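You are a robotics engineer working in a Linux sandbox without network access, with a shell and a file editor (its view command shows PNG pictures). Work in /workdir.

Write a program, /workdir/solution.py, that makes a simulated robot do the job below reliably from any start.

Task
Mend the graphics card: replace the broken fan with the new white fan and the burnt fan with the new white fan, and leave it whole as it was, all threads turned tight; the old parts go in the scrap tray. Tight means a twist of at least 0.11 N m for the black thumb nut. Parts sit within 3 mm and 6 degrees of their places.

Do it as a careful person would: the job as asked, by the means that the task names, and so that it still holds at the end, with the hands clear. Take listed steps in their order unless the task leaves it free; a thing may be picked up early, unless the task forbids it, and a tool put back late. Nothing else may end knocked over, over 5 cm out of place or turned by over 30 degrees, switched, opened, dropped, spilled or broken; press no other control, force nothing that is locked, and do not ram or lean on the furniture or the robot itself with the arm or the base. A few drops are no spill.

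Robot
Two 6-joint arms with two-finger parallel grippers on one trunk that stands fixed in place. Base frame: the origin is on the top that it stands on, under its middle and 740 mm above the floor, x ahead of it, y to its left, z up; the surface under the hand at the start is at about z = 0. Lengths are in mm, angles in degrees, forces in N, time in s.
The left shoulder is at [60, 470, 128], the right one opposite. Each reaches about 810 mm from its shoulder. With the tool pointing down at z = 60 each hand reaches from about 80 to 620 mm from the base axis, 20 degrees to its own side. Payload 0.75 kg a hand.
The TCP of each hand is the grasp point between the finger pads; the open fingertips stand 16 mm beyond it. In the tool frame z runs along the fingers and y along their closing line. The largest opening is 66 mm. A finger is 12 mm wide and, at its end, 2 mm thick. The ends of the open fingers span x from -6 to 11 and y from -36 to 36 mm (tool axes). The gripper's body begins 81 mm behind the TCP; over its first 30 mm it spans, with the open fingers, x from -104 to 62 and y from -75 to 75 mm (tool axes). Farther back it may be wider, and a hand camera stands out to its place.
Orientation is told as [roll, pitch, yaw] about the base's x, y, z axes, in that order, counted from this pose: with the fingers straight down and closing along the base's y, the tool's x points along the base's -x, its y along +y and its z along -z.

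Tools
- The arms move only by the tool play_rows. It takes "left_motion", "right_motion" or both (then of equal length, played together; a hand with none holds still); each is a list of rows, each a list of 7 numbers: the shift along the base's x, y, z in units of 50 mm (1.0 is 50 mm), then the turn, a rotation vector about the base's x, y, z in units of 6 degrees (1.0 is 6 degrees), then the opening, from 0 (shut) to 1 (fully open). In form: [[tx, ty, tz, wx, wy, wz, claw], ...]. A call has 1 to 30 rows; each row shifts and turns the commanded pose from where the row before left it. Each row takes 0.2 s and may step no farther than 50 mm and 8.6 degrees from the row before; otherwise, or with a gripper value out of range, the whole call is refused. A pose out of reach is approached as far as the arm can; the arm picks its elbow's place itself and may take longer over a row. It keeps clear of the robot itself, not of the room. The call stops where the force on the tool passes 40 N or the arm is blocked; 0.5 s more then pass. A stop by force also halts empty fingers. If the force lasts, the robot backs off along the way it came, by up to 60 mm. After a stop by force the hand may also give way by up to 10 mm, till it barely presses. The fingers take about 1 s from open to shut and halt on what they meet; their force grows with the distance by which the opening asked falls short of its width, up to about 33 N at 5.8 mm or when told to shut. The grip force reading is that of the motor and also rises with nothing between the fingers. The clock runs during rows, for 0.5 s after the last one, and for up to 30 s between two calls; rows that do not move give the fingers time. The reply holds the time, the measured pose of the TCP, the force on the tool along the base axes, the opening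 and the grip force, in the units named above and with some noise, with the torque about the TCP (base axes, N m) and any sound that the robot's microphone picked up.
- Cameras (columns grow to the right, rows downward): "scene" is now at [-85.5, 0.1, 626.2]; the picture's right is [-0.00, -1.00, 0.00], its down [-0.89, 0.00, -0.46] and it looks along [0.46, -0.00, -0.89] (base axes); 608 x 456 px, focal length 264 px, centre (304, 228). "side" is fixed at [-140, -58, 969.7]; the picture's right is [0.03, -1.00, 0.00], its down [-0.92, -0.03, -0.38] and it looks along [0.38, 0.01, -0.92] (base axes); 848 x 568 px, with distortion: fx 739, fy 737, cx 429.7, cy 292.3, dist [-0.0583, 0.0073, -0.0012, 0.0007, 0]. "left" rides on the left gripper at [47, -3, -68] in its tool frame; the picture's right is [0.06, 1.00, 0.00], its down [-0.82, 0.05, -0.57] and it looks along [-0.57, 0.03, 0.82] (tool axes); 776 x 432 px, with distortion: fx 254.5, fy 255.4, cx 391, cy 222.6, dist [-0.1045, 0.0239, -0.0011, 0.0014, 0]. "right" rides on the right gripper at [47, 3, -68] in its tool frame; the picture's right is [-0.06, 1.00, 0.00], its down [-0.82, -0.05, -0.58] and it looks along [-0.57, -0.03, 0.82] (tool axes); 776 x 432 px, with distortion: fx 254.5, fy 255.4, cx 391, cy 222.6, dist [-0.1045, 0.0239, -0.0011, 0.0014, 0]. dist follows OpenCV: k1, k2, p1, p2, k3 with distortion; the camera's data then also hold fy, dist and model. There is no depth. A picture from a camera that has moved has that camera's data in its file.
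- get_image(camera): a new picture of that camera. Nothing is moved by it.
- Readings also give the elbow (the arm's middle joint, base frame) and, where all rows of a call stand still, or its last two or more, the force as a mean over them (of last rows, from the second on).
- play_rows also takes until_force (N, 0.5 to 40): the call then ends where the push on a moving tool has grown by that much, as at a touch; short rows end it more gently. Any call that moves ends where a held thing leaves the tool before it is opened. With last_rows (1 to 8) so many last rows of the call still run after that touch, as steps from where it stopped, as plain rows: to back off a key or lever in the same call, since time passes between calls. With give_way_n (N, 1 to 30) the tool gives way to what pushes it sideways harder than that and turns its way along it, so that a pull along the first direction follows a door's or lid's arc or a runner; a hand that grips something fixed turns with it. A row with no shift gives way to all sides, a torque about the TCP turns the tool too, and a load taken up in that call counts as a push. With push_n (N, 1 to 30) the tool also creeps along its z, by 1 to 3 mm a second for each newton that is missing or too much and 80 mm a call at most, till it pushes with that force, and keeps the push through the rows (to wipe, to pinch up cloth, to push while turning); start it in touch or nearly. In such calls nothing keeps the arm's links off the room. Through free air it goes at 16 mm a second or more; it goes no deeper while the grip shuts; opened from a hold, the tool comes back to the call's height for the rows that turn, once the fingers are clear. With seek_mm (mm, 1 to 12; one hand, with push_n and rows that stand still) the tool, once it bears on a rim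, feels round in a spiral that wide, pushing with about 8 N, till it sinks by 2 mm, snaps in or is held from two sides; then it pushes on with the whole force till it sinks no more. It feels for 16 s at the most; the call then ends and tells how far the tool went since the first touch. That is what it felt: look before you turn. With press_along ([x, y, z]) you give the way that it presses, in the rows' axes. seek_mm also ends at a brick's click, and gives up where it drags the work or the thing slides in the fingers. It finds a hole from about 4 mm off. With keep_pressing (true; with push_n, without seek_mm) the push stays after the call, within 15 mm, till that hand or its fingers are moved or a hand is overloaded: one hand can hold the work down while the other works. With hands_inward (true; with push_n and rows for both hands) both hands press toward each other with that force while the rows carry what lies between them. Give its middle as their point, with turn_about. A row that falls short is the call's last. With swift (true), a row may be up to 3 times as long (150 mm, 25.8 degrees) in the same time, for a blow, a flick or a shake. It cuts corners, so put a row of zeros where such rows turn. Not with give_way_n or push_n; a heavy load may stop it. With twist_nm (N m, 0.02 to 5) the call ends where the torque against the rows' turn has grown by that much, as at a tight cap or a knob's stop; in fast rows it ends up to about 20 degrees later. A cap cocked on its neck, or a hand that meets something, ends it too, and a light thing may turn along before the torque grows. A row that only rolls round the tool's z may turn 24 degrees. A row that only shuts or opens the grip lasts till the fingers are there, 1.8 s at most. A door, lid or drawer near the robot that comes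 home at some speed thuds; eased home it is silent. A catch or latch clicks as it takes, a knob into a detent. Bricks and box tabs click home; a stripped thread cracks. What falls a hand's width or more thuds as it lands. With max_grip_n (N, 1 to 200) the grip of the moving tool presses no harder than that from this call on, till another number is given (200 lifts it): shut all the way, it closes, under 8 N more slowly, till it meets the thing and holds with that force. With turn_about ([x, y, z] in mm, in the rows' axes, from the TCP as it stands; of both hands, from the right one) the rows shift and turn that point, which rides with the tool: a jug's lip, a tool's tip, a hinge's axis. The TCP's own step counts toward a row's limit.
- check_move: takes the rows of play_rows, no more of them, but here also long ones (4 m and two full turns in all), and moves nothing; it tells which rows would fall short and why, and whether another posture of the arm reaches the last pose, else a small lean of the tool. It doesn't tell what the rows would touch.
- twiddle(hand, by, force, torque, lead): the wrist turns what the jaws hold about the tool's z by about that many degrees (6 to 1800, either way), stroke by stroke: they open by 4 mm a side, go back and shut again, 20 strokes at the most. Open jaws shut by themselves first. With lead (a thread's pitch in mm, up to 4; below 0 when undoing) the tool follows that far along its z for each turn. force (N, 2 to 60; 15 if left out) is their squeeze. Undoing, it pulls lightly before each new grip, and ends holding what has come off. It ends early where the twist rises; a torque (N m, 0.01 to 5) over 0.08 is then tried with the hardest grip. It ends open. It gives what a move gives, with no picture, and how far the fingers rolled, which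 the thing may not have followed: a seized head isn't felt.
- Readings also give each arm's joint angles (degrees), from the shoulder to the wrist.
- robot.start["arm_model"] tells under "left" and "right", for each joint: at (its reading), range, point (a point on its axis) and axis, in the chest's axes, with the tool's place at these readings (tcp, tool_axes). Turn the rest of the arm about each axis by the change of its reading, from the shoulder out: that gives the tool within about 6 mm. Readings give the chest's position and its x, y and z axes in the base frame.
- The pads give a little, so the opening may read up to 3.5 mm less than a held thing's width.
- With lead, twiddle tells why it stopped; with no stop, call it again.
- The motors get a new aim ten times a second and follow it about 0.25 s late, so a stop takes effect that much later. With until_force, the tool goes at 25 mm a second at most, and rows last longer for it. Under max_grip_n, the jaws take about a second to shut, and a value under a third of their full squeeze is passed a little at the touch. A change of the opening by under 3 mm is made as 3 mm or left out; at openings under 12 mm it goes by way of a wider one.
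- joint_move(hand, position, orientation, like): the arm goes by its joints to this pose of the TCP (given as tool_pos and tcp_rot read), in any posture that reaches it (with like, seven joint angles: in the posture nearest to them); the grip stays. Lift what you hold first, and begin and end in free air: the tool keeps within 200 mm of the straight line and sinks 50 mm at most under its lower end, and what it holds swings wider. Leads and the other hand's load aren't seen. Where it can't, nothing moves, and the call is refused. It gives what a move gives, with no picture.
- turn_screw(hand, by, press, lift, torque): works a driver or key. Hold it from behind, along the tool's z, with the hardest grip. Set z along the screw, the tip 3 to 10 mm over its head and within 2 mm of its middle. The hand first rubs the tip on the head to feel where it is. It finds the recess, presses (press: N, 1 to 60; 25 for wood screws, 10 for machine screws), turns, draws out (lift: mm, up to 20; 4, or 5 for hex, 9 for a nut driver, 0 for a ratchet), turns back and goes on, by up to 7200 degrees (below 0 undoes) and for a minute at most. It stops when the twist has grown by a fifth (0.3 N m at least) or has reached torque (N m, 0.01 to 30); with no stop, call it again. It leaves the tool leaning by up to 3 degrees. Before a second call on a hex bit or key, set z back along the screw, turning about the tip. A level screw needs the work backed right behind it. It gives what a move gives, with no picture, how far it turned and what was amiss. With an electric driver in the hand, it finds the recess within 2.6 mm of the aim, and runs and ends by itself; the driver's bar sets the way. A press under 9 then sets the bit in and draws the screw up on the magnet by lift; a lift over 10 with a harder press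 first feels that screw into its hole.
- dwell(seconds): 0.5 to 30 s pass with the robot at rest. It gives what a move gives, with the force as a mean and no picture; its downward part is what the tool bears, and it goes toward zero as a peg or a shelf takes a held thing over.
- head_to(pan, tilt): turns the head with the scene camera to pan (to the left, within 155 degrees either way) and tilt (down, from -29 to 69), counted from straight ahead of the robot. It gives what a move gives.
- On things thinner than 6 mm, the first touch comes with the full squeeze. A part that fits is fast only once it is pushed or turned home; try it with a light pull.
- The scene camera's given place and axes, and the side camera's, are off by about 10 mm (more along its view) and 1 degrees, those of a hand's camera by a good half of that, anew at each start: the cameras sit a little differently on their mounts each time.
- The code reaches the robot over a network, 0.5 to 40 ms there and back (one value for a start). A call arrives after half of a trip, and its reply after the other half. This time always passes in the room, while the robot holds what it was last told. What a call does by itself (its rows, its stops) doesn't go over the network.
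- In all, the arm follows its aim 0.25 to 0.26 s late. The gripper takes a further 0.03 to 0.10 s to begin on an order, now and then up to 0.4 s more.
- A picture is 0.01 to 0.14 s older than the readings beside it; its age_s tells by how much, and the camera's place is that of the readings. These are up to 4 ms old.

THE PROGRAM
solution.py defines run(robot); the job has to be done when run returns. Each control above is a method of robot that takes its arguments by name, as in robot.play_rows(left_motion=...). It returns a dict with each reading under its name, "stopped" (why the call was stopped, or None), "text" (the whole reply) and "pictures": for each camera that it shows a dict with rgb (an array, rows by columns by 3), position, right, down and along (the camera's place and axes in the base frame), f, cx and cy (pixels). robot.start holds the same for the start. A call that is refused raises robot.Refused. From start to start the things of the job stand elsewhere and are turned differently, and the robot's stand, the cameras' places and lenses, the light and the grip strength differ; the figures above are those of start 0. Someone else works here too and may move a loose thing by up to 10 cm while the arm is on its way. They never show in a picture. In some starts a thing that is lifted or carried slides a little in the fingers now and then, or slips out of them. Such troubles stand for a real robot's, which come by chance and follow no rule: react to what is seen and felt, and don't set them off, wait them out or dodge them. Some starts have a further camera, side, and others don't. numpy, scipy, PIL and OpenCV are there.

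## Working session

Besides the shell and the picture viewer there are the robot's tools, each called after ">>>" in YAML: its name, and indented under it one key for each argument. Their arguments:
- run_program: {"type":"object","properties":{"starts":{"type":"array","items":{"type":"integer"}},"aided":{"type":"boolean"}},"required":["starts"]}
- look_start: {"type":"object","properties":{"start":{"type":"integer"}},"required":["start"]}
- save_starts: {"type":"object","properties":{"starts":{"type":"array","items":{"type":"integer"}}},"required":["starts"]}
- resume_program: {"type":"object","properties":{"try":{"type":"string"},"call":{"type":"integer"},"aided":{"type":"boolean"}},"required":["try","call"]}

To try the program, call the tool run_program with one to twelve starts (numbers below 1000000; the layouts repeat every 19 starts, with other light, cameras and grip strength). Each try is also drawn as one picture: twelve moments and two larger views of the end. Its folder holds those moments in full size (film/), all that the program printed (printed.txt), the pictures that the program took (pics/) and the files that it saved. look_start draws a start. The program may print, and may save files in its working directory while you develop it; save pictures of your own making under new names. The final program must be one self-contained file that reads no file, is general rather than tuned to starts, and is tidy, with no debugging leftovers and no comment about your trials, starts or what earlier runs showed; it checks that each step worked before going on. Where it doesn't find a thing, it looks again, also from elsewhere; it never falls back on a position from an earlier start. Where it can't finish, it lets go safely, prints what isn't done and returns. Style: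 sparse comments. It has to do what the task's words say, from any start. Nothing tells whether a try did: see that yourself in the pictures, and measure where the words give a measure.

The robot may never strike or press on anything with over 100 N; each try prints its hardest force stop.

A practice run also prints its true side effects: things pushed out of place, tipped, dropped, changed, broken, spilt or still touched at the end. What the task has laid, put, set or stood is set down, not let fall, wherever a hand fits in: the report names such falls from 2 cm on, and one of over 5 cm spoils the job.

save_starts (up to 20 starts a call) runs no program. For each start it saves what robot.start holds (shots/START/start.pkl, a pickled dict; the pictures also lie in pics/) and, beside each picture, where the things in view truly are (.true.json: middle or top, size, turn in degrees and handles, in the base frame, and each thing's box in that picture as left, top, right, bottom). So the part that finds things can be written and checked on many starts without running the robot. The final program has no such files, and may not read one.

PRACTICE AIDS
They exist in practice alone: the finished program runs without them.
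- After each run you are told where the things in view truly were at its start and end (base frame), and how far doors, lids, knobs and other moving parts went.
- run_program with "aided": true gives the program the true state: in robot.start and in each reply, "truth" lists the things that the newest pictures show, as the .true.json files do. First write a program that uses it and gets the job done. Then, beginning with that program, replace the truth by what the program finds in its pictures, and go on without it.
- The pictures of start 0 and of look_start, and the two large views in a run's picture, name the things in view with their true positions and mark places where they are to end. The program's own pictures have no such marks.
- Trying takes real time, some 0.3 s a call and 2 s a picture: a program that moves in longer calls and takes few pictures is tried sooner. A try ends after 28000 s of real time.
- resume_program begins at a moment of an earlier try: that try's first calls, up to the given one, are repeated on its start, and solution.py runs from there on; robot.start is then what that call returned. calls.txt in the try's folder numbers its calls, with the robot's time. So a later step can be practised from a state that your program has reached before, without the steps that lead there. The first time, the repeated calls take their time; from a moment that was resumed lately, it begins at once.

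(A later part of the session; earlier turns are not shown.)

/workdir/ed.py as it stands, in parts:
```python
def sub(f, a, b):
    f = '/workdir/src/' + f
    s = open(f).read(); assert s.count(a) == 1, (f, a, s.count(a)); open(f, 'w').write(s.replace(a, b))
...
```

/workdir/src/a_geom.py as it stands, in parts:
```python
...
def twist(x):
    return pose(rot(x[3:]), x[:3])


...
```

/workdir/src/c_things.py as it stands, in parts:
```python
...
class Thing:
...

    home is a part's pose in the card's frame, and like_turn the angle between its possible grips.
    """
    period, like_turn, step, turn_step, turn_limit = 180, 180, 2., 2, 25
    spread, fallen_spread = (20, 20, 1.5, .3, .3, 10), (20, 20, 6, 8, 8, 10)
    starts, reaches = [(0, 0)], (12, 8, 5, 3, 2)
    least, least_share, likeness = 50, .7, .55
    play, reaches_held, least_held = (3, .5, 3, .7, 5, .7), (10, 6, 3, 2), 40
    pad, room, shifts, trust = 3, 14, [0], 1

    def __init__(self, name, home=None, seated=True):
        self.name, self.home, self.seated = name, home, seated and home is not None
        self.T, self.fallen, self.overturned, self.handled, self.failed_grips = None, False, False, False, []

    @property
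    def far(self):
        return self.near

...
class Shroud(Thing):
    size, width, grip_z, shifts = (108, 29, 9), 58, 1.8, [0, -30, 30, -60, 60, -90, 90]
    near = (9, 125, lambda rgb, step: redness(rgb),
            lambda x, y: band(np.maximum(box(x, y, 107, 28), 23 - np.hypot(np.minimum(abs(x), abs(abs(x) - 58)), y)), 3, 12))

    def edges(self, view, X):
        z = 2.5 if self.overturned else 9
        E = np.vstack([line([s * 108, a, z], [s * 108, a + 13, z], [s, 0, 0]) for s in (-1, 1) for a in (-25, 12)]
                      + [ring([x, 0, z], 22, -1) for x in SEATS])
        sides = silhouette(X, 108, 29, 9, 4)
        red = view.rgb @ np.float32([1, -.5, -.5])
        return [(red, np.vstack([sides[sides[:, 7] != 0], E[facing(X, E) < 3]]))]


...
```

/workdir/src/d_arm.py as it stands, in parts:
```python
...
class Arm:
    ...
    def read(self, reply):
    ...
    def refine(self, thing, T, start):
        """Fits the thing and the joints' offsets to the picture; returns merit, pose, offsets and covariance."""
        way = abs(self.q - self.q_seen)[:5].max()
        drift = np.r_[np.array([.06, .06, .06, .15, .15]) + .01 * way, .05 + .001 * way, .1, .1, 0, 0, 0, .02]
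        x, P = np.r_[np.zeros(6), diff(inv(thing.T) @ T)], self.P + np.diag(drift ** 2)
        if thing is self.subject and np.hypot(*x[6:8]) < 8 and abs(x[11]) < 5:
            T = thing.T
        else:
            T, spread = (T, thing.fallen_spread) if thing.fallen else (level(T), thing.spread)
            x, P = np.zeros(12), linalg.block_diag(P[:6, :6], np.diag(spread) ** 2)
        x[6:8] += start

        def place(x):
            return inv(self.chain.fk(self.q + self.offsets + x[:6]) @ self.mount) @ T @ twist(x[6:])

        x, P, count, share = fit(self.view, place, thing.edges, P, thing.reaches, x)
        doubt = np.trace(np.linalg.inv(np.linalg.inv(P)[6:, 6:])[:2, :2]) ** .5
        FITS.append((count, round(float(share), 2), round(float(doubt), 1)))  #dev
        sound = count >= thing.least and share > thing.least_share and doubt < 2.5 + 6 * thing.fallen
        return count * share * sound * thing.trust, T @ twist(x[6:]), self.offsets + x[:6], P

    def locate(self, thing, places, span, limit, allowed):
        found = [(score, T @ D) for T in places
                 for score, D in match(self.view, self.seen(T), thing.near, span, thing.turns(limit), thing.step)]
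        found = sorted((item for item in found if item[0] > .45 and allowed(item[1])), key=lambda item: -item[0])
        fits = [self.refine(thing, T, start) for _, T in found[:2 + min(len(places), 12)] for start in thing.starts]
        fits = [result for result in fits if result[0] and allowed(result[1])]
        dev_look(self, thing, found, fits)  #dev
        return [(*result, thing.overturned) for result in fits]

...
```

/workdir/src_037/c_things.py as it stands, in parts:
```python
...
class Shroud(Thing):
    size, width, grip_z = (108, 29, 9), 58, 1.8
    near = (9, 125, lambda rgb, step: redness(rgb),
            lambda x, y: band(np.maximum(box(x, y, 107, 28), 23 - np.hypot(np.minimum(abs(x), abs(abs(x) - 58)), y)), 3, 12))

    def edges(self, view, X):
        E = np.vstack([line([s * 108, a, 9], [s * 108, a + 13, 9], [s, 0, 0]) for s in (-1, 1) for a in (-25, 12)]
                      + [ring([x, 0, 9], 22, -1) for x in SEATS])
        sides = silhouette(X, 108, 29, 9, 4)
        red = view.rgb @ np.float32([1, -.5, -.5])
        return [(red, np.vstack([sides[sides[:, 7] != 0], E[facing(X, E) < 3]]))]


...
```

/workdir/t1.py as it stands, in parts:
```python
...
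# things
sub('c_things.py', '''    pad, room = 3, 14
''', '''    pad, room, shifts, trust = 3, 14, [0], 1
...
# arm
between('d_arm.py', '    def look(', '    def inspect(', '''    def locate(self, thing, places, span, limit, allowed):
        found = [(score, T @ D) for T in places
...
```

```bash
cd /workdir && sed -n 1,340p src/e_job.py
```

```text
# ---------------------------------------------------------------- the job

class Job:
    def __init__(self, robot):
        self.robot = robot
        self.arms = [Arm(robot, 'left'), Arm(robot, 'right')]
        self.card, self.tray = Card(), Tray('scrap tray')
        self.old, self.new, self.spots, self.taken = {}, {}, {}, []
        self.card_from_head, self.clear, self.failures = None, None, 0

    # Moving about

    def park(self, arm):
        arm.travel(down([300, np.sign(arm.shoulder[1]) * 440, 240]))
        arm.busy = False

    def use(self, arm):
        for other in self.arms:
            if other.busy and other is not arm:
                self.park(other)
            other.busy = other is arm
        return arm

    def nearest(self, T):
        return min(self.arms, key=lambda arm: np.linalg.norm(T[:3, 3] - arm.shoulder))

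    def home_of(self, part):
        return level(self.card.T) @ part.home

    def place_of(self, thing):
        return self.home_of(thing) if thing.seated else thing.T if slant(thing.T) > 5 else level(thing.T)

    def near_end(self, arm):
        return -np.sign(arm.outward(self.card.T) @ self.card.T[:3, 0])

    # Finding things

    def overview(self, turn=0):
        """A picture of the bench from the head, which looks from elsewhere at each turn."""
        self.use(None)
        if turn % 4 == 3 and 'side' in self.robot.start['pictures']:
            return View(self.robot.get_image(camera='side')['pictures']['side'])
        self.robot.head_to(pan=(0, 20, -20, 0)[turn % 4], tilt=(63, 60, 60, 68)[turn % 4])
        picture = self.robot.get_image(camera='scene')['pictures']['scene']
        dev_picture(None, picture)  #dev
        return View(picture)

    def others(self, thing):
        return [other for other in (self.tray, *self.card.parts) if other is not thing and (other.seated or other.T is not None)]

    def lookalikes(self, thing):
        """Where things are known to be that could be taken for this one."""
        if thing is self.card:
            return []
        kinds = (Tray, Shroud) if isinstance(thing, (Tray, Shroud)) else type(thing)
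        return [self.place_of(other) for other in self.others(thing) if isinstance(other, kinds)]

    def candidates(self, thing, view, camera, centre, span):
        """Places that look like the thing from afar, the likeliest first."""
        step = max(1.5, min(4, thing.size[1] / 10))
        found = match(view, inv(camera) @ centre, thing.far, span, thing.turns(50), step)
        dev('   candidates', thing.name, [(round(float(s), 2), (centre @ D)[:2, 3].round().tolist()) for s, D in found[:5]])  #dev
        found = [(score - apart(D, np.eye(4)) / 1500, centre @ D) for score, D in found if score > thing.likeness]
        return [T for _, T in sorted(found, key=lambda item: -item[0])
                if -120 < T[0, 3] < 420 and not printed(view, inv(camera) @ T)
                and all(apart(T, other) > 1.6 * thing.size[1] for other in self.lookalikes(thing))]

    def search(self, arm, thing, centre, tried):
        """The next place to try for a thing that is not where it was; hand and head take turns to look."""
        turn = len(tried) - 1
        if turn % 2:
            view = self.overview(turn // 2)
            found = self.candidates(thing, view, view.T, centre, 130 + 70 * turn * thing.fallen)
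        else:
            self.use(arm).travel(down([*centre[:2, 3], 250], arm.bearing(centre) + 15 * turn * arm.clockwise))
            found = self.candidates(thing, arm.picture(), arm.at() @ arm.mount, centre, 130)
        return next((T for T in found if all(apart(T, P) > 20 for P in tried)), centre)

    def sight(self, arm, thing, stand, opening=None, close=False):
        """Takes the hand to a stand, given in the thing's frame, till it sees the thing from there."""
        def unclaimed(T):
            return all(np.linalg.norm((T - other)[:3, 3]) > 10 for other in self.lookalikes(thing))

        known, tried = level(thing.T), []
        for _ in range(10):
            self.use(arm).travel(up(level(thing.T) @ stand, 5 * len(tried)), opening)
            if arm.look(thing, 12 if close else 40, unclaimed):
                known = level(thing.T)
                if apart(arm.at(), known @ stand) < 15:
                    return
            elif close or len(tried) > 5:
                break
            else:
                tried.append(thing.T)
                thing.T, arm.subject = self.search(arm, thing, known, tried), None
        thing.T, arm.subject = known, None
        raise Trouble(f'the {thing.name} is not to be seen')

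    def sight_card(self, arm, x, z=135.):
        """Looks at the card along its length, with the place x in the clear part of the picture."""
        yaw = arm.handy_yaw(self.card.T, 180)
        self.sight(arm, self.card, flat(x, 0, 0, yaw) @ down([12, 0, z]), None if arm.held else 1)

    def sight_home(self, arm, part):
        for z in (150, 115):
            self.sight_card(arm, .72 * part.home[0, 3], z)

    def sight_tray(self, arm):
        over = level(self.tray.T) @ flat(0, 0, 0, arm.handy_yaw(self.tray.T, 180))
        back = .5 * max(0, arm.stretch(over @ down([0, 0, 150])) - REACH)
        self.sight(arm, self.tray, inv(level(self.tray.T)) @ over @ down([-back, 0, 150]), 1)

    # Getting ready

    def wake(self, arm):
        arm.sync()
        arm.move(arm.within_reach(up(arm.at(), 20)), opening=1)
        self.park(arm)
        for yaw in (30, -30, 60):
            if arm.calibrate():
                return
            arm.roll(yaw)
        raise Trouble('the fingers are not to be seen')

    def survey(self):
        for turn in range(4):
            view = self.overview(turn)
            for thing in (self.card, self.tray):
                thing.T = next(iter(self.candidates(thing, view, view.T, flat(200, 0, 0, -90), 560)), None)
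                if thing.T is None:
                    break
            else:
                self.card_from_head = self.card.T
                return
        raise Trouble('the card and the scrap tray are not to be seen')

    def study_card(self):
        """Views from several places tell each arm's joint offsets; the hubs' colours tell the bad fans."""
        hubs = dict.fromkeys(self.card.fans, 0)
        for arm in sorted(self.arms, key=lambda arm: arm is self.nearest(self.home_of(self.card.nuts[0]))):
            for x, z in ((20, 200), (-30, 135), (90, 135), (50, 130)):
                self.sight_card(arm, x * self.near_end(arm), z)
            for fan in hubs:
                hubs[fan] += hub_colour(arm.view, arm.seen(self.home_of(fan)))
        burnt = min(hubs, key=lambda fan: hubs[fan].sum())
        broken = min(set(hubs) - {burnt}, key=lambda fan: blueness(hubs[fan]))
        dev('   hubs', list(hubs.values()), broken.home[0, 3], burnt.home[0, 3])  #dev
        self.old = {'broken': broken, 'burnt': burnt}
        for kind, fan in self.old.items():
            fan.name, fan.white = f'{kind} fan', False
            self.new[kind] = Fan('new fan', fan.home, seated=False)
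        self.card.fans += self.new.values()

    def spot_for(self, part, arm):
        """A clear place on the bench within the arm's easy reach, kept for the part."""
        if (part, arm) in self.spots:
            return self.spots[part, arm]
        (x, y), source, clear = BENCH, self.place_of(part), self.clear.copy()
        for thing, T in self.taken + [(other, self.place_of(other)) for other in self.others(part)]:
            clear &= box(*np.moveaxis(apply(inv(level(T)), np.stack([x, y, 0 * x], -1))[..., :2], -1, 0), *thing.size[:2]) > 0
        room = 4 * ndimage.distance_transform_edt(np.pad(clear, 1))[1:-1, 1:-1]
        reach = x - arm.shoulder[0] + 1j * (y - arm.shoulder[1])
        awkward = np.max([0 * x, 220 - abs(reach), abs(reach) - 470, 150 - np.hypot(x, y), x - self.card.T[0, 3]], 0)
        cost = awkward + np.hypot(x - source[0, 3], y - source[1, 3]) / 25
        options = []
        for yaw in range(-90, 90, 10):
            along = rot([0, 0, yaw])[:2, 0] * (part.size[0] - part.size[1]) / 4
            margin = np.min([ndimage.shift(room, s * along, order=1) for s in np.linspace(-1, 1, 7)], 0) - part.size[1]
            merit = np.minimum(margin, 45) - cost - abs(wrap(yaw - np.angle(reach, True), 180)) / 30
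            i = np.unravel_index(merit.argmax(), merit.shape)
            options.append((merit[i], margin[i], flat(x[i], y[i], 0, yaw)))
        _, margin, spot = max(options, key=lambda option: option[0])
        dev('   spot', part.name, arm.hand, round(margin), spot[:2, 3], round(heading(spot)))  #dev
        if margin < 10:
            raise Trouble(f'there is no room for the {part.name}')
        self.taken.append((part, spot))
        return self.spots.setdefault((part, arm), spot)

    def arm_for(self, part):
        return self.nearest(self.home_of(part))

    def make_room(self):
        view = self.overview(self.failures)
        rgb, seen = view.read(inv(view.T) @ flat(*(self.card_from_head - self.card.T)[:2, 3]), *BENCH, 0)
        blue = blueness(cv2.GaussianBlur(rgb, (0, 0), .7))
        self.clear, self.spots, self.taken = seen & (blue > .4 * np.percentile(blue, 70)), {}, [(self.card, self.card.T)]
        for part in (self.card.shroud, *self.card.nuts):
            self.spot_for(part, self.arm_for(part))

    # Picking up and setting down

    def turned_for(self, arm, part, grip, target):
        """The like turn of the target at which the fingers close across it, with the wrist least twisted."""
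        yaw = round(heading(grip) / part.like_turn) * part.like_turn
        return target @ flat(0, 0, 0, arm.handy_yaw(target, 180 if part.period else 1) - yaw)

    def blocked(self, part, tool):
        """How many points of the open hand would run into something else."""
        half = min(33, (part.width + part.room) / 2)
        points = apply(tool, [[x, side * y, z] for side in (-1, 1) for xs, y, z in (
            ((-5, 3, 11), half + 3, TIP), ((-12, 15), half + 14, -15), ((-20, 18), half + 24, -36),
            ((-104, -20, 62), 75, -81), ((-104, 62), 25, -81)) for x in xs])

        def inside(T, half_x, half_y, top):
            x, y, z = apply(inv(T), points).T
            return (box(x, y, half_x, half_y) < 0) & (z < top)

        hit = points[:, 2] < -2
        for size in ((145, 60, 10), (135, 27, 26), (110, 32, SEAT_Z)):
            hit |= inside(self.card.T, *size)
        for other in self.others(part):
            hollow = inside(self.tray.T, 76, 46, 28) & (other is self.tray)
            hit |= inside(self.place_of(other), *other.size) & ~hollow
        return hit.sum()

    def hindrance(self, arm, part, tool):
        failed = sum(apart(tool, T) < 10 and abs(wrap(heading(tool) - heading(T), 180)) < 20 for T in part.failed_grips)
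        return 3 * arm.cramp(tool) + 100 * self.blocked(part, tool) + 120 * failed

    def plan(self, part, source, target, arms, same_way=False):
        """The cost, the arm and the grip that best suit both the part's place and its target."""
        options = []
        for arm, yaw, shift in itertools.product(arms, range(0, 360, part.like_turn), part.shifts if part.fallen else [0]):
            goal = self.turned_for(arm, part, part.grip(yaw), target)
            for pitch in range(-39, 40, 3):
                grip = part.grip(yaw, pitch, shift)
                cost = (abs(pitch) + slant(source @ grip)) / 2 + abs(wrap(heading(source @ grip) - arm.bearing(source))) / 10
                cost += 5 * sum(max(0, arm.stretch(up(T @ grip, 12)) - REACH) for T in (source, goal))
                options.append((cost + abs(shift) / 3 + 50 * (same_way and not np.allclose(goal, target)), arm, grip))
        best = np.inf, None, None
        for cost, arm, grip in sorted(options, key=lambda option: option[0]):
            if cost < best[0]:
                best = min(best, (cost + self.hindrance(arm, part, source @ grip), arm, grip), key=lambda option: option[0])
        dev('   plan', round(best[0]), best[1].hand, 'yaw', round(heading(best[2])), 'pitch', round(slant(best[2])), best[2][:2, 3].round())  #dev
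        return best

    def come_over(self, arm, part):
        if part.seated:
            return self.sight_card(arm, np.clip(part.home[0, 3], -72, 72) if self.card.covered else 0)
        yaw = arm.handy_yaw(part.T, part.period or 1)
        self.sight(arm, part, flat(0, 0, 0, yaw) @ down([10, 0, 115 + 20 * part.fallen]), 1)
        if part in self.card.nuts and apart(part.T, self.home_of(part)) < 5:
            part.seated, part.fallen = True, False
            raise Trouble('the thumb nut is on its stud')
        if part in self.new.values() and not part.fallen:
            turns = [part.T @ flat(0, 0, 0, angle) for angle in (0, 90, 180, -90)]
            part.T, arm.subject = min(turns, key=lambda T: abs(blade_phase(arm.view, arm.seen(T)))), None

    def enclose(self, arm, part, place, grip):
        """Brings the open fingers round a part, along its own vertical."""
        hover, goal = part.size[2] - part.grip_z + 6, place @ grip
        if slant(place):
            arm.settle(place @ up(grip, hover), side=1, height=2)
            arm.move(goal, step=4)
        else:
            arm.settle(arm.above(goal, hover), side=1, height=2)
            if arm.sink(hover) < .6:
                raise Trouble(f'the fingers meet something beside the {part.name}')
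        arm.settle(goal)

    def take(self, arm, part, grip):
        stand, opening = up(grip, part.size[2] - part.grip_z + 18), min(1, (part.width + part.room) / 66)
        if part.seated:
            self.sight(arm, self.card, part.home @ stand, opening, close=True)
            part.T = self.home_of(part)
        else:
            part.failed_grips.append(self.place_of(part) @ grip)
            self.sight(arm, part, inv(level(part.T)) @ self.place_of(part) @ stand, opening, close=True)
        self.enclose(arm, part, self.place_of(part), grip)
        arm.grasp(part, grip)
        arm.lift(20)

    def holder(self, part):
        return next((self.use(arm) for arm in self.arms if arm.held is part), None)

    def draw_clear(self, arm, shroud):
        """Shut fingers in one of its holes draw the shroud to where it can be gripped."""
        place, options = self.place_of(shroud), []
        for x, y in ((0, 30), (0, -30), (60, 0), (-60, 0), (50, 25), (50, -25), (-50, 25), (-50, -25)):
            goal = level(shroud.T) @ flat(x, y, -shroud.T[2, 3])
            outline = apply(inv(self.card.T) @ goal, [[x, y, 0] for x in range(-108, 109, 27) for y in (-27, 27)])
            overlap = np.maximum(0, -box(*outline.T[:2], *self.card.size[:2])).sum()
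            options.append((self.plan(shroud, goal, goal, [arm])[0] + 3 * overlap + np.hypot(x, y) / 10, goal))
        goal = min(options, key=lambda option: option[0])[1]
        way = (goal - place)[:3, 3] * [1, 1, 0]
        pull = flat(*way * (1 + 17 / np.linalg.norm(way)))
        hooks = [flat(*apply(place, [x, 0, 2]), heading(place) + yaw) @ shroud.grip(0) for x in SEATS for yaw in (0, 180)]
        hook = min(hooks, key=lambda T: 3 * (arm.cramp(T) + arm.cramp(pull @ T)) + max(0, arm.stretch(T) - REACH)
                   + apart(T, place) / 4 + abs(wrap(heading(T) - arm.bearing(T))) / 10)
        dev('   draw', way, diff(inv(place) @ hook))  #dev
        arm.travel(up(hook, 25), opening=0)
        arm.settle(hook, side=3, height=1.5, tilt=3, yaw=5)
        arm.move(up(pull @ hook, -hook[2, 3] + TIP + 4), step=8)
        shroud.lose(goal)
        arm.subject = None
        arm.lift(30)

    def turn_over(self, giver):
        """The hands meet level above the bench, where the other one takes the part by its top."""
        part, taker = giver.held, next(arm for arm in self.arms if arm is not giver)
        side, had = np.sign(giver.shoulder[1]), inv(giver.hold)
        yaw = round(heading(had) / part.like_turn) * part.like_turn
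        giver.travel(giver.beside_middle())
        giver.inspect()
        giver.swing(down(MEETING, -90 * side, -90) @ inv(part.grip(yaw)) @ inv(giver.hold))
        part.T, part.overturned = giver.carried() @ twist([0, 0, part.size[2], 180, 0, 0]), False
        crossed = part is not self.card.shroud
        facing_it = down(MEETING, 90 * side, -90) @ flat(0, 0, 0, 90 * side * crossed)
        along = had[0, 3] - np.copysign(35, had[0, 3])
        grip = min((flat(along * (not crossed), 0) @ part.grip(yaw) for yaw in range(0, 360, part.like_turn)),
                   key=lambda grip: np.linalg.norm(diff(part.T @ grip, facing_it)[3:]))
        taker.busy, taker.subject = True, None
        try:
            taker.travel(taker.beside_middle(), opening=min(1, (part.width + part.room) / 66))
            for back in (60, 30):
                taker.swing(part.T @ up(grip, back))
                if not taker.look(part, 0 if back > 30 else 12):
                    raise Trouble(f'the other hand does not see the {part.name}')
                if part.overturned:
                    return giver
            self.enclose(taker, part, part.T, grip)
            taker.grasp(part, grip)
        finally:
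            if not taker.held:
                part.overturned = not part.overturned
                self.use(giver)
        giver.held = None
        giver.grip(1)
        return self.use(taker)

    def recover(self, part):
        """Lays a fallen part on a clear place, the right way up unless it is scrap."""
        arm = self.holder(part)
        if not arm:
            self.come_over(self.nearest(part.T), part)
            cost, arm, _ = self.plan(part, self.place_of(part), self.place_of(part), self.arms)
            if not arm.busy:
                self.come_over(arm, part)
            if cost > 100 and part is self.card.shroud:
                self.draw_clear(arm, part)
```

```bash
cd /workdir && sed -n 341,665p src/e_job.py
```

```text
                self.come_over(arm, part)
            self.take(arm, part, self.plan(part, self.place_of(part), self.spot_for(part, arm), [arm])[2])
        if part.overturned and part not in self.old.values():
            arm = self.turn_over(arm)
        self.set_aside(arm)

    def fetch(self, part, target, arms, same_way=False, sight_target=None):
        """Picks a part up unless it is held already; returns the arm that holds it.

        A load blocks the hand's camera, so the target is sighted first and the offsets found there are kept.
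        """
        if part.fallen:
            self.recover(part)
        if self.holder(part):
            return self.holder(part)
        _, arm, _ = self.plan(part, self.place_of(part), target, arms)
        if sight_target:
            sight_target(arm)
        offsets = arm.offsets
        self.come_over(arm, part)
        self.take(arm, part, self.plan(part, self.place_of(part), target, [arm], same_way)[2])
        if sight_target:
            arm.offsets = offsets
        return arm

    def fetch_home(self, part, arms):
        """Returns the arm that holds the part, and the pose to which it has to bring it."""
        arm = self.fetch(part, self.home_of(part), arms, True, lambda arm: self.sight_home(arm, part))
        return arm, self.turned_for(arm, part, inv(arm.hold), self.home_of(part))

    def put(self, arm, target):
        part = arm.held
        T = self.turned_for(arm, part, inv(arm.hold), target)
        self.use(arm).travel(up(T @ inv(arm.hold), 50))
        arm.inspect()
        arm.move(arm.above(arm.within_reach(T @ inv(arm.hold)), 10), step=12)
        arm.touch_down(25)
        dev('   put', part.name, diff(arm.carried(), T))  #dev
        if arm.carried()[2, 3] > T[2, 3] + 7:
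            self.spots.pop((part, arm), None)
            raise Trouble(f'something lies under the {part.name}')
        arm.release(part.room - 4)
        part.T = flat(*part.T[:2, 3], T[2, 3], heading(part.T))
        part.fallen = part.overturned and part not in self.old.values()
        arm.lift(20)

    def set_aside(self, arm):
        self.put(arm, self.spot_for(arm.held, arm))

    def height_over(self, arm, T):
        miss = diff(inv(T) @ arm.carried())
        dev('   over', miss)  #dev
        return miss[2]

    def wiggle_home(self, arm, seat, rim, corner):
        """Lowers a part; where it rests on the rim of its seat it is wiggled, in a widening spiral."""
        k, borne, height = 0, False, rim + 5
        for _ in range(30):
            k += borne
            aside = flat(*corner * (.8 if height < rim + .7 else -1))
            borne = arm.steer(spiral(k, .5) @ seat @ aside @ inv(arm.hold), 2. * borne)
            height = self.height_over(arm, seat)
            if borne and height < 2.2 or height < -3.5 or k > 9:
                break
        arm.inspect()
        return borne and abs(self.height_over(arm, seat)) < min(3.5, .7 * rim)

    def ease_in(self, arm, seat, rim, tilt=0):
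        """With a tilt, one corner goes in first and guides the rest."""
        corner = np.sign(arm.outward(seat) @ seat[:3, :2]) * bool(tilt)
        entry = seat @ twist([*-corner, rim - 1, -tilt * corner[1], tilt * corner[0], 0])
        arm.travel(up(entry @ inv(arm.hold), 17))
        arm.inspect()
        arm.settle(arm.above(entry @ inv(arm.hold), 5.5), tilt=.6, yaw=.25)
        self.height_over(arm, seat)  #dev
        if not self.wiggle_home(arm, seat, rim, corner):
            arm.relax()
            arm.lift(rim + 10)
            raise Trouble(f'the {arm.held.name} does not go into its place')

    # The nuts

    def on_nut(self, arm, nut):
        return down(apply(self.home_of(nut), [0, 0, 12.5 + TIP]), heading(arm.at()))

    def reach_nut(self, arm, nut, angle):
        self.sight_home(arm, nut)
        arm.move(up(self.on_nut(arm, nut), 20), opening=.45)
        arm.roll_to(angle)
        arm.settle(arm.above(self.on_nut(arm, nut), 12), side=1, height=2)
        arm.sink(12)

    def follow_nut(self, arm, nut):
        """The shut fingers are centred on the nut, which tells where its stud is."""
        across = level(arm.at())[:3, 1]
        miss = (apply(arm.at(), [0, 0, TIP - 3]) - self.home_of(nut)[:3, 3]) @ across
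        dev('   follow', round(miss, 2))  #dev
        self.card.T, arm.subject = flat(*.7 * miss * across) @ self.card.T, None

    def pinch_nut(self, arm, nut, angle):
        if not arm.opening:
            self.follow_nut(arm, nut)
            arm.relax()
            arm.grip(.45)
        arm.roll_to(angle)
        arm.settle(self.on_nut(arm, nut))
        arm.grip(0)
        if arm.width < 10:
            nut.lose(self.home_of(nut))
        if abs(arm.width + 1.5 - nut.width) > 2.5:
            raise Trouble('the fingers did not close on the thumb nut')
        self.follow_nut(arm, nut)

    def comes_off(self, arm):
        """Light pulls, for as long as the nut gives."""
        low = arm.at()[2, 3]
        while arm.sink(-5.5) > .12:
            if arm.at()[2, 3] > low + 4.5:
                return True
        dev('   held fast', round(arm.at()[2, 3] - low, 2))  #dev
        if arm.at()[2, 3] > low + 1:
            arm.touch_down(8)
        arm.relax()
        return False

    def unscrew(self, arm, nut):
        self.reach_nut(arm, nut, 150)
        for _ in range(14):
            self.pinch_nut(arm, nut, 150)
            hold = inv(arm.at()) @ up(self.home_of(nut), THREAD_Z - NUT_Z - .4)
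            if nut.turned > 1200:
                arm.sink(-1)
            arm.roll(-300)
            nut.turned += 300
            if nut.turned > 1500 and self.comes_off(arm):
                arm.held, arm.hold, nut.seated = nut, pose(DOWN, hold[:3, 3] * [1, 0, 1]), False
                nut.T = arm.carried()
                dev('   off after', nut.turned)  #dev
                return arm.lift(15)
        raise Trouble('the thumb nut does not come off')

    def take_off_nut(self, nut):
        arm = self.arm_for(nut)
        if nut.seated:
            self.unscrew(arm, nut)
        if arm.held or nut.fallen:
            self.recover(nut)

    def start_nut(self, arm, nut):
        """Sets the nut on its stud, feeling for it in a spiral, and gives it its first turn."""
        nut.turned = 0
        self.sight_home(arm, nut)
        start = flat(*apply(self.home_of(nut), [0, 0, THREAD_Z - NUT_Z]), heading(arm.carried()))
        arm.move(up(start @ inv(arm.hold), 14))
        arm.inspect()
        if slant(arm.hold) > 4:
            self.set_aside(arm)
            raise Trouble('the thumb nut sat askew in the fingers')
        for k in range(9):
            arm.settle(arm.above(spiral(k, .65) @ start @ inv(arm.hold), 6.5), side=.5, yaw=2)
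            self.height_over(arm, start)  #dev
            arm.touch_down(14)
            if self.height_over(arm, start) < 1.8:
                self.card.T = flat(*.6 * (arm.carried() - start)[:2, 3]) @ self.card.T
                arm.roll_to(160)
                if not self.comes_off(arm):
                    arm.held, nut.seated, nut.turned = None, True, 150
                    return
            arm.lift(8)
        raise Trouble('the thumb nut does not take the thread')

    def tighten(self, arm, nut):
        """Whole strokes at first, then short steps with the twist read after each; the wrist's friction is taken off."""
        twists, firm = [], 0
        for _ in range(12):
            self.pinch_nut(arm, nut, -150)
            stroke, extra = 0, .1 * firm
            while stroke < 285:
                by = 300 if nut.turned < 1400 else 4 if extra > .08 else 10 if nut.turned > 2000 else 20
                arm.roll(by)
                stroke, nut.turned = stroke + by, nut.turned + by
                twists.append(arm.torque)
                extra = arm.torque - min(np.median(twists), .14)
                firm = firm + 1 if extra > .12 else 0
                if extra > .07: dev('   twist', nut.turned, round(extra, 2), round(np.median(twists), 2))  #dev
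                if firm > 4 or firm > 1 and extra > .2:
                    return
        raise Trouble('the thumb nut does not get tight')

    def put_on_nut(self, nut):
        arm = self.arm_for(nut)
        if nut.seated:
            self.reach_nut(arm, nut, -150)
        else:
            self.start_nut(self.fetch(nut, self.home_of(nut), [arm]), nut)
        self.tighten(arm, nut)
        arm.relax()
        arm.grip(.45)
        arm.lift(20)

    # The shroud

    def take_off_shroud(self):
        shroud = self.card.shroud
        arm = self.arm_for(shroud)
        if shroud.seated:
            self.fetch(shroud, self.spot_for(shroud, arm), [arm])
        if arm.held or shroud.fallen:
            self.recover(shroud)

    def put_on_shroud(self):
        shroud = self.card.shroud
        arm, seat = self.fetch_home(shroud, self.arms)
        self.ease_in(arm, seat, rim=13)
        arm.release(8)
        shroud.seated = True
        arm.lift(20)

    # The fans

    def scrap_fan(self, kind):
        fan = self.old[kind]
        slot = flat(38 * np.sign(sum(fan.home[0, 3] - other.home[0, 3] for other in self.old.values())), 0, 4)
        arm = self.fetch(fan, level(self.tray.T) @ slot, self.arms, sight_target=self.sight_tray)
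        self.put(arm, level(self.tray.T) @ slot)
        self.sight_tray(arm)
        x, y, _ = apply(inv(self.tray.T), fan.T[:3, 3])
        dev('   in tray', round(x, 1), round(y, 1))  #dev
        if box(x, y, 60, 30) > 0:
            fan.lose(fan.T)
            raise Trouble(f'the {fan.name} is not in the scrap tray')

    def find_spare(self, fan):
        """Of the spares, the one that lies farthest from the card."""
        left = sum(not spare.handled for spare in self.new.values())
        for turn in range(4):
            view = self.overview(self.failures + turn)
            found = self.candidates(fan, view, view.T, flat(220, 0, 4, -90), 600)
            found = [T for T in found if box(*apply(inv(self.card.T), T[:3, 3])[:2], *self.card.size[:2]) > 15]
            if found:
                return max(found[:left], key=lambda T: apart(T, self.card.T))
        raise Trouble('no new fan is to be seen')

    def check_fan(self, arm, fan):
        x = fan.home[0, 3]
        self.sight_card(arm, x if x * self.near_end(arm) > 0 else x / 3, 125)
        fan.T = seat = self.home_of(fan)
        seen = arm.look(fan, 12)
        miss = diff(inv(seat) @ fan.T)
        dev('   fan miss', seen, miss)  #dev
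        if not seen or np.hypot(*miss[:2]) > 2 or miss[2] > 2.5 or np.linalg.norm(miss[3:]) > 3:
            raise Trouble('the new fan does not lie in its seat')
        fan.home = fan.home @ twist(np.clip(miss, -.5, .5) * [1, 1, 0, 0, 0, 1])

    def fit_fan(self, kind):
        fan = self.new[kind]
        if not fan.handled:
            fan.T = self.find_spare(fan)
        arm, seat = self.fetch_home(fan, self.arms)
        self.ease_in(arm, seat, rim=4, tilt=2)
        arm.release(12)
        fan.fallen = True
        arm.lift(20)
        self.check_fan(arm, fan)
        fan.seated, fan.fallen = True, False

    # The whole job

    def back_off(self, arm, regrip):
        if not arm.held and arm.opening < .1:
            arm.grip(min(1, (arm.width + 14) / 66))
        arm.move(arm.within_reach(up(arm.at(), max(TRAVEL_Z - arm.at()[2, 3], 5))), step=10)
        if not arm.in_step:
            arm.sync()
        if arm.held and regrip:
            self.set_aside(arm)

    def attempt(self, step, *args):
        """Tries a step till it works; after every other failure a held part is set down for a new grip."""
        troubles = Trouble, self.robot.Refused, np.linalg.LinAlgError
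        for self.failures in range(8):
            try:
                dev('STEP', step.__name__, *[getattr(a, 'name', a) for a in args if not isinstance(a, Arm)], 't', max(a.r['time_s'] for a in self.arms))  #dev
                dev_state(self, step.__name__, args)  #dev
                step(*args)
                return True
            except troubles as trouble:
                print(f'{step.__name__}: {trouble}')
            for arm in self.arms:
                with contextlib.suppress(*troubles):
                    if arm.busy:
                        self.back_off(arm, regrip=self.failures % 2 == 1)
        return False

    def leave(self):
        for arm in self.arms:
            if arm.held:
                self.set_aside(arm)
        self.use(None)

    def steps(self):
        nuts = list(zip(('first', 'second'), self.card.nuts))
        yield from ((f'get the {arm.hand} arm ready', self.wake, arm) for arm in self.arms)
        yield 'find the card and the scrap tray', self.survey
        yield 'find the bad fans', self.study_card
        yield 'find room for the parts', self.make_room
        yield from ((f'take off the {which} thumb nut', self.take_off_nut, nut) for which, nut in nuts)
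        yield 'take off the shroud', self.take_off_shroud
        for kind in ('broken', 'burnt'):
            yield f'put the {kind} fan in the scrap tray', self.scrap_fan, kind
            yield f'fit a new fan for the {kind} one', self.fit_fan, kind
        yield 'put the shroud back', self.put_on_shroud
        yield from ((f'screw the {which} thumb nut tight', self.put_on_nut, nut) for which, nut in nuts)

    def mend(self):
        steps = list(self.steps())
        steps = dev_skip(self, steps)  #dev
        while steps and self.attempt(*steps[0][1:]):
            steps.pop(0)
        self.attempt(self.leave)
        print('Not done: ' + '; '.join(step[0] for step in steps) if steps else 'The graphics card is mended.')


def run(robot):
    Job(robot).mend()
```

```bash
cd /workdir && cat src/y_dev.py build.py t5.py exp_drop.py ed.py dev2.py show.py lg.py
```

```text
import pickle, traceback, time
np.set_printoptions(precision=2, suppress=True, linewidth=200)
LOG, STATES, COUNT, LAST = [], [], [0], {}
VERBOSE = False
import builtins
OUT = open('dev.txt', 'w')
def dev(*a): builtins.print(*a, file=OUT, flush=True)
def print(*a): builtins.print(*a); dev('PRINT', *a)
def truth_of(r):
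    t = r.get('truth'); t = t['things'] if isinstance(t, dict) else t
    return t or []
def dev_reply(arm, r):
    extra = [l for l in r['text'].split('\n') if not l.startswith(('left', 'right', 'chest', 'head', 'time_s', 'stops so far'))]
    if extra: dev('   TEXT', r['time_s'], ' | '.join(extra)[:300])
    f = np.linalg.norm(r[arm.hand + '_ft_force'])
    if f > 22: dev('   FORCE', r['time_s'], r[arm.hand + '_ft_force'])
    LAST['truth'] = truth_of(r)
def dev_picture(arm, picture):
    e = dict(call=COUNT[0], pic=dict(picture), truth=LAST.get('truth'))
    if arm: e.update(h=arm.hand, q=arm.q.copy(), w=arm.width, M=arm.mount, at=arm.at(), held=arm.held and arm.held.name, hold=arm.hold, off=arm.offsets.copy())
    LOG.append(e)
FITS = []
def dev_look(arm, thing, found, fits):
    info = sorted(FITS, key=lambda f: -f[0] * f[1])[:2]; FITS.clear()
    head = ('   look #%d %s %s' % (len(LOG) - 1, arm.hand, thing.name + ' OVER' * thing.overturned), [(round(float(s), 2), diff(inv(thing.T) @ T)[[0, 1, 2, 5]].round(0).tolist()) for s, T in found[:2]], info)
    if not fits: return dev('   NOT SEEN', *head)
    _, T, off, _ = max(fits, key=lambda r: r[0])
    LOG[-1].update(thing=thing.name, T=T, at=arm.chain.fk(arm.q + off))
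    dev(*head, 'off', off.round(1), 'T', np.r_[T[:3, 3], heading(T), slant(T)].round(1))
class Counting:
    def __init__(s, robot): s._r = robot; s.start = robot.start; s.Refused = robot.Refused
    def __getattr__(s, k):
        f = getattr(s._r, k)
        def g(**kw):
            r = f(**kw); COUNT[0] += 1; return r
        return g
class P_(pickle.Pickler):
    def persistent_id(s, o):
        if isinstance(o, Counting): return 'robot'
        if isinstance(o, View): return 'view'
        if isinstance(o, type) and o.__name__ in ('Job', 'Arm', 'Chain', 'Card', 'Shroud', 'Fan', 'Nut', 'Tray'): return o.__name__
def dev_state(job, name, args):
    import io
    for a in job.arms: a.r = {k: v for k, v in a.r.items() if k != 'pictures'}
    b = io.BytesIO(); P_(b).dump((job, name, args)); STATES.append((COUNT[0], name, b.getvalue())); dev('   call', COUNT[0])
def dev_load(robot, run_name, call):
    import io, glob
    class U(pickle.Unpickler):
        def persistent_load(s, k): return robot if k == 'robot' else None if k == 'view' else globals()[k]
    d = glob.glob('/workdir/runs/%s*' % run_name)[0]
    blob = [b for c, n, b in pickle.load(open(d + '/states.pkl', 'rb')) if c == call][-1]
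    COUNT[0] = call
    job, name, args = U(io.BytesIO(blob)).load(); job.dev_start = int(d.split('start')[-1])
    return dev_upgrade(job), name, args
_run = run
def run(robot):
    robot = Counting(robot)
    try:
        if 'main' in globals(): main(robot)
        else: _run(robot)
    except Exception: print(traceback.format_exc())
    finally:
        for e in LOG: e['pic']['rgb'] = cv2.imencode('.png', np.asarray(e['pic']['rgb']))[1]
        pickle.dump(LOG, open('log.pkl', 'wb')); pickle.dump(STATES, open('states.pkl', 'wb'))
SKIP = []
def dev_skip(job, steps):
    if not SKIP: return steps
    name, args = SKIP
    return steps[[(s[1].__name__, s[2:]) for s in steps].index((name, tuple(args))):]
def dev_resume(robot, run_name, call):
    job, name, args = dev_load(robot, run_name, call)
    SKIP[:] = name, args
    return job
def dev_here(robot):
    import glob, io
    class U(pickle.Unpickler):
        def persistent_load(s, k): return robot if k == 'robot' else None if k == 'view' else globals()[k]
    for f in sorted(glob.glob('/workdir/runs/*/states.pkl'), reverse=True):
        for c, n, b in reversed(pickle.load(open(f, 'rb'))):
            try: job, name, args = U(io.BytesIO(b)).load()
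            except Exception: break
            if all(abs(np.array(a.joints) - robot.start[a.hand + '_joint angles']).max() < 2 for a in job.arms) and abs(max(a.r['time_s'] for a in job.arms) - robot.start['time_s']) < 4:
                COUNT[0] = c; dev('STATE', f, c, n); SKIP[:] = name, args; job.dev_start = int(f.split('start')[-1].split('/')[0])
                return dev_upgrade(job)
def dev_drop(arm, goal, frac):
    real = arm.robot
    class R:
        def __getattr__(s, k): return getattr(real, k)
        def play_rows(s, **kw):
            (key, rows), = kw.items()
            moving = [i for i, r in enumerate(rows) if np.hypot(*r[:2]) > .2] or [0]
            k = moving[min(len(moving) - 1, int(frac * len(moving)))]
            rows = [r[:6] + [r[6] if i < k else 1.] for i, r in enumerate(rows)][:k + 2] + [[0] * 6 + [1.]] * 2
            arm.robot = real
            r = dict(real.play_rows(**{key: rows})); r['stopped'] = 'let go'; r[arm.hand + '_grip_width'] = 0
            return r
    arm.robot = R()
    try: arm.travel(goal)
    except Trouble as t: dev('   dropped:', t)
    arm.opening = 1.; arm.sync(); arm.grip(1)
def dev_truth(job, name, near):
    r = job.robot.get_image(camera='scene'); c = [t for t in truth_of(r) if t['name'] == name and 'centre' in t]
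    if name == 'white fan': c = [t for t in c if not (t['tilt'] < 2 and abs(t['centre'][2] - 54) < 1.5)]
    return min(c, key=lambda t: np.hypot(*(np.array(t['centre'][:2]) - near[:2, 3]))) if c else None
def dev_upgrade(job):
    if hasattr(job, 'clear'): return job
    for t in [job.card, job.tray, *job.card.parts]: t.overturned, t.failed_grips = False, []
    for a in job.arms: a.busy = a is job.busy
    job.failures = 0; spots = job.spots
    view = View(pickle.load(open('/workdir/shots/%d/start.pkl' % job.dev_start, 'rb'))['pictures']['scene'])
    rgb, seen = view.read(inv(view.T) @ flat(*(job.card_from_head - job.card.T)[:2, 3]), *BENCH, 0)
    blue = blueness(cv2.GaussianBlur(rgb, (0, 0), .7))
    job.clear, job.taken = seen & (blue > .4 * np.percentile(blue, 70)), [(job.card, job.card.T), *spots.items()]
    job.spots = {(p, job.arm_for(p)): T for p, T in spots.items()}
    return job
import sys, glob
mode = sys.argv[1] if len(sys.argv) > 1 else 'dev'
s = ''.join(open(f).read() for f in sorted(glob.glob('/workdir/src/[a-x]_*.py')))
if mode == 'final': s = ''.join(l for l in s.splitlines(True) if not l.rstrip().endswith('#dev'))
else:
    s += open('/workdir/src/y_dev.py').read()
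    if mode != 'dev': s += open(mode).read()
open('/workdir/solution.py', 'w').write(s); compile(s, 's', 'exec')
exec(open('/workdir/dev2.py').read())
import sys
def dev(*a): print(*a)
FITS=[]
def dev_look(arm, thing, found, fits):
    info = sorted(FITS, key=lambda f: -f[0] * f[1])[:3]; FITS.clear()
    print('   ', 'OVER' if thing.overturned else 'UP  ', [round(float(s),2) for s,_ in found[:3]], info, [np.r_[T[:3,3],heading(T),slant(T)].round(1) for _,T,_,_ in sorted(fits,key=lambda r:-r[0])[:1]])
class R: pass
def offline(run, i, thing, T, n=0, span=40):
    L = log(run) if isinstance(run,str) else run; e = L[i]
    r = R(); r.start = start(n); arm = Arm(r, e['h']); arm.q = e['q']; arm.q_seen=e['q']; arm.offsets = e['off']; arm.mount = e['M']; arm.width = e['w']
    arm.P[:6,:6] = np.eye(6)*.04; arm.snap = lambda: View(e['pic'])
    if slant(T) > 60: thing.T, thing.fallen = T, True
    else: thing.lose(T)
    t=time.time(); ok = arm.look(thing, span); print(i, ok, thing.overturned, round(time.time()-t,1), 's')
    X = arm.seen(thing.T); return label(draw(arm.view, X, np.vstack([E for _,E in thing.edges(arm.view, X)]), 1), i)
if __name__ == '__main__':
    ims=[]; L=log('046')
    for i in (2,3,4): ims.append(offline(L, i, Fan('f'), flat(215,240,0,10), 11))
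    f=Fan('f'); f.white=False; ims.append(offline(L, 2, f, flat(215,240,0,10), 11))
    L=log('037_start13')
    for i in (60,61,62,63,64): ims.append(offline(L, i, Shroud('s'), flat(265,73,0,-80), 13))
    for i in (71,72): ims.append(offline(L, i, Shroud('s'), flat(325,448,0,-80), 13))
    L=log('045'); ims.append(offline(L, 11, Shroud('s'), flat(120,136,0,-80), 11))
    tile(ims,3)

def main(robot):
    job = dev_here(robot); rng = np.random.default_rng(int(robot.start['time_s']))
    card = job.card
    tc = dev_truth(job, 'clamped graphics card', card.T); Tc = flat(*tc['centre'][:2], 0, tc['yaw'])
    def series(part, name, arm, ends, n):
        job.sight_card(arm, 0); shift = card.T @ inv(Tc)
        job.fetch(part, job.home_of(part), [arm])
        for i in range(n):
            a, b = ends if i % 2 else ends[::-1]
            pose_at = lambda T: arm.within_reach(down([*T[:2, 3], TRAVEL_Z], heading(T) + arm.handy_yaw(T, 180)))
            arm.travel(pose_at(a)); f = rng.uniform(.35, .95)
            dev_drop(arm, pose_at(b), f if b is ends[1] else max(0, .85 - f))
            job.park(arm); t = dev_truth(job, name, part.T)
            if not t: return dev('RESULT', name, 'not seen')
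            T = flat(*t['centre'][:2], t['centre'][2] - part.size[2] / 2, t['yaw'])
            dev('RESULT', name, 'card frame', diff(inv(Tc) @ T)[[0, 1, 2, 5]].round(), 'tilt', t['tilt'], 'guess off', round(apart(part.T, shift @ T)))
            T = shift @ T; yaw = arm.handy_yaw(T, part.period)
            job.overview()
            arm.travel(T @ flat(0, 0, 0, yaw) @ down([10, 0, 135]), 1); arm.picture(); LOG[-1].update(sample=t, guess=T)
            grips = [part.grip(y) for y in range(0, 360, part.like_turn)]
            grip = min(grips, key=lambda g: 100 * job.blocked(part, T @ g) + abs(wrap(heading(T @ g) - arm.bearing(T))) / 10 + 3 * arm.cramp(T @ g))
            part.T = T
            try:
                arm.travel(arm.within_reach(up(T @ grip, 30)), 1); arm.picture(); LOG[-1].update(sample=t, guess=T)
                arm.move(arm.within_reach(T @ grip), step=6); arm.grasp(part, grip); arm.lift(20)
            except Trouble as e:
                dev('RESULT no regrip', e); arm.grip(1); arm.move(arm.within_reach(up(arm.at(), 80))); return
        job.put(arm, flat(0, 200 * np.sign(arm.shoulder[1]), 0, 90) if part is card.shroud else flat(330, 200 * np.sign(arm.shoulder[1]), 0, 0))
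    L, R = job.arms
    for part, name, arm, ends, n in ((job.new['broken'], 'white fan', L, (flat(220, card.T[1, 3] + 330, 0, -90), job.home_of(job.new['broken'])), 6),
                                     (job.new['burnt'], 'white fan', L, (flat(200, card.T[1, 3] + 300, 0, -90), job.home_of(job.new['burnt'])), 0),
                                     (card.shroud, 'red shroud', job.arm_for(card.shroud), (card.shroud.T, job.home_of(card.shroud)), 6)):
        try:
            if n: series(part, name, arm, ends, n)
        except Trouble as e: dev('RESULT trouble', e); arm.held = None; arm.sync(); arm.grip(1)
def sub(f, a, b):
    f = '/workdir/src/' + f
    s = open(f).read(); assert s.count(a) == 1, (f, a, s.count(a)); open(f, 'w').write(s.replace(a, b))
def between(f, a, b, new):
    f = '/workdir/src/' + f
    s = open(f).read(); assert s.count(a) == 1, (a, s.count(a)); i = s.index(a); j = s.index(b, i + 1); open(f, 'w').write(s[:i] + new + s[j:])
import pickle, json, glob, time
for f in sorted(glob.glob('/workdir/src/[a-x]_*.py')): exec(compile(open(f).read(), f, 'exec'))
np.set_printoptions(precision=2,suppress=True,linewidth=200)
def start(n): return pickle.load(open(f'/workdir/shots/{n}/start.pkl','rb'))
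def true(n): return json.load(open(f'/workdir/shots/{n}/pics/000_side.true.json'))['things']
def draw(v, X, E, scale=2, col=(0,255,0), im=None):
    if im is None: im = cv2.resize(v.rgb[...,::-1].astype(np.uint8), None, fx=scale, fy=scale, interpolation=cv2.INTER_CUBIC)
    for p in (v.project(apply(X, E[:,:3]))+.5)*scale-.5:
        if abs(p).max()<5000: cv2.circle(im, tuple(int(round(x*16)) for x in p), 14, col, -1, cv2.LINE_AA, 4)
    return im

def log(run):
    d = sorted(glob.glob('/workdir/runs/%s*' % run))[-1]
    L = pickle.load(open(d + '/log.pkl', 'rb'))
    for e in L: e['pic']['rgb'] = cv2.imdecode(e['pic']['rgb'], 1)
    return L
def tile(ims, cols, name='a', w=None):
    w = w or 1552 // cols
    ims = [cv2.resize(i, (w, int(ims[0].shape[0] * w / ims[0].shape[1])), interpolation=cv2.INTER_AREA if i.shape[1] > w else cv2.INTER_CUBIC) for i in ims]
    while len(ims) % cols: ims.append(ims[0] * 0)
    cv2.imwrite('/workdir/v/%s.png' % name, np.vstack([np.hstack(ims[i:i + cols]) for i in range(0, len(ims), cols)]))
def gam(im, g=.5): return (255 * (im / 255.) ** g).astype(np.uint8)
def label(im, t):
    im = im.copy(); cv2.putText(im, str(t), (5, 22), 0, .7, (0, 255, 0), 2); return im
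import sys
exec(open('/workdir/dev2.py').read())
L = log(sys.argv[1]); idx = eval(sys.argv[2]); cols = int(sys.argv[3]) if len(sys.argv) > 3 else 3
tile([label(cv2.resize(L[i]['pic']['rgb'][..., ::-1], (776, 432)), i) for i in idx], cols)
import sys, re, glob
run, a, b = sys.argv[1], sys.argv[2], int(sys.argv[3])
skip = sys.argv[4].split(',') if len(sys.argv) > 4 else []
L = open(glob.glob('/workdir/runs/%s/dev.txt' % run)[0]).read().split('\n')
a, k = (a.split('@') + ['0'])[:2]
i = [i for i, l in enumerate(L) if a in l][int(k)]
for l in [l for l in L[i:] if not any(l.strip().startswith(s) for s in skip)][:b]:
    print(re.sub(r' +', ' ', l).replace('[ ', '[').replace(' ]', ']').replace('graphics card', 'card')[:200])
```

```bash
cd /workdir && cat > /tmp/e.py <<'EOF'
exec(open('/workdir/ed.py').read())
sub('c_things.py', "    pad, room, shifts, trust = 3, 14, [0], 1\n", "    pad, room, shifts, leans, trust = 3, 14, [0], [0], 1\n")
sub('c_things.py', "    size, width, grip_z, shifts = (108, 29, 9), 58, 1.8, [0, -30, 30, -60, 60, -90, 90]\n",
 "    size, width, grip_z = (108, 29, 9), 58, 1.8\n    shifts, leans = [0, -30, 30, -60, 60, -90, 90], [0, -20, 20]\n")
sub('d_arm.py', "        fits = [self.refine(thing, T, start) for _, T in found[:2 + min(len(places), 12)] for start in thing.starts]\n",
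 "        fits = [self.refine(thing, T @ twist([0, 0, 0, lean, 0, 0]), start) for _, T in found[:2 + min(len(places), 12)]\n                for start in thing.starts for lean in (thing.leans if len(places) > 1 else [0])]\n")
sub('d_arm.py', "return count * share * sound * thing.trust,", "return count * share ** 3 * sound * thing.trust,")
EOF
python3 /tmp/e.py && python3 t5.py
```

```text
    OVER [0.98, 0.93, 0.7] [(106, 0.98, 0.4), (106, 0.98, 0.4), (106, 0.98, 0.4)] [array([239.3, 217.8,  -0.5,  13.3,   0.8])]
    UP   [] [] []
2 True True 0.9 s
    OVER [0.96, 0.88, 0.53] [(106, 0.98, 0.3), (106, 0.98, 0.3), (106, 0.98, 0.3)] [array([239.3, 217.2,   0.5,  13.3,   1. ])]
    UP   [] [] []
3 True True 0.9 s
    OVER [0.92, 0.76] [(94, 0.87, 0.3), (94, 0.87, 0.3)] [array([239.3, 217.6,   0.6,  13.4,   0.6])]
    UP   [] [] []
4 True True 0.8 s
    OVER [0.96, 0.94, 0.76] [(60, 1.0, 0.5), (60, 1.0, 0.5), (60, 1.0, 0.5)] [array([239.2, 218. ,  -0.1,  13.4,   1.9])]
    UP   [] [] []
2 True True 1.2 s
    OVER [0.88, 0.82, 0.64] [(147, 0.97, 0.2), (147, 0.97, 0.2), (147, 0.97, 0.2)] [array([264.7,  72.9,   6.9, -80.7,  19.8])]
    UP   [0.88, 0.82, 0.64] [(138, 0.93, 0.2), (138, 0.93, 0.3), (138, 0.93, 0.3)] [array([265.2,  72.9,   4.1, -80.7,   8.5])]
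60 True True 6.1 s
    OVER [0.88, 0.77, 0.56] [(152, 0.96, 0.3), (152, 0.96, 0.3), (152, 0.96, 0.3)] [array([265.4,  73.2,   4.2, -80.8,  20. ])]
    UP   [0.88, 0.77, 0.56] [(144, 0.92, 0.2), (143, 0.92, 0.2), (143, 0.92, 0.2)] [array([265.9,  72.8,   1.9, -80.8,   9. ])]
61 True True 6.1 s
    OVER [0.87, 0.8, 0.55] [(132, 0.84, 0.5), (131, 0.84, 0.4), (131, 0.83, 0.3)] [array([270.6,  76.1,   6.3, -80.8,  22.5])]
    UP   [0.87, 0.8, 0.55] [(128, 0.83, 0.2), (125, 0.79, 0.3), (123, 0.78, 0.4)] [array([270.7,  76.5,  -5.5, -80.2,   3.2])]
62 True True 6.1 s
    OVER [0.88, 0.83, 0.62] [(152, 0.97, 0.3), (151, 0.97, 0.3), (151, 0.97, 0.3)] [array([267.6,  76.7,   7.2, -80.1,  21.1])]
    UP   [0.88, 0.83, 0.62] [(145, 0.94, 0.2), (144, 0.93, 0.2), (144, 0.93, 0.2)] [array([268.9,  76.2,   6. , -79.9,  10.3])]
63 True True 6.2 s
    OVER [0.8, 0.52] [(144, 0.99, 0.1), (144, 0.99, 0.1), (144, 0.99, 0.1)] [array([261.8,  68.2,   5.2, -80.9,  20.1])]
    UP   [0.8, 0.52] [(127, 0.86, 0.1), (127, 0.86, 0.1), (124, 0.86, 0.2)] [array([261.8,  68. ,   2. , -80.9,  10.9])]
64 True True 5.9 s
    OVER [0.91, 0.76, 0.52] [(149, 0.96, 0.2), (149, 0.96, 0.2), (149, 0.96, 0.2)] [array([325.3, 453.1,   2.3, -44.2,   8.3])]
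    UP   [0.91, 0.76, 0.52] [(151, 1.0, 0.2), (151, 1.0, 0.2), (150, 1.0, 0.2)] [array([326. , 454.1,  -0.1, -44.1,   0.6])]
71 True False 6.0 s
    OVER [0.87] [(119, 0.79, 0.2), (118, 0.79, 0.1), (116, 0.78, 0.2)] [array([323.1, 452.3,  -0.2, -44.3,  10.6])]
    UP   [0.87] [(141, 1.0, 0.1), (141, 1.0, 0.1), (141, 1.0, 0.1)] [array([322.5, 452.8,  -2.4, -44.4,   0.8])]
72 True False 6.2 s
    OVER [0.91, 0.6] [(131, 0.82, 0.3), (128, 0.8, 0.2), (128, 0.8, 0.2)] [array([121.2, 134.9,   2.3, -90.8,  11.9])]
    UP   [0.91, 0.6] [(152, 1.0, 0.1), (152, 1.0, 0.1), (152, 1.0, 0.1)] [array([120.9, 136.1,   0.1, -90.7,   0.3])]
11 True False 6.4 s
```

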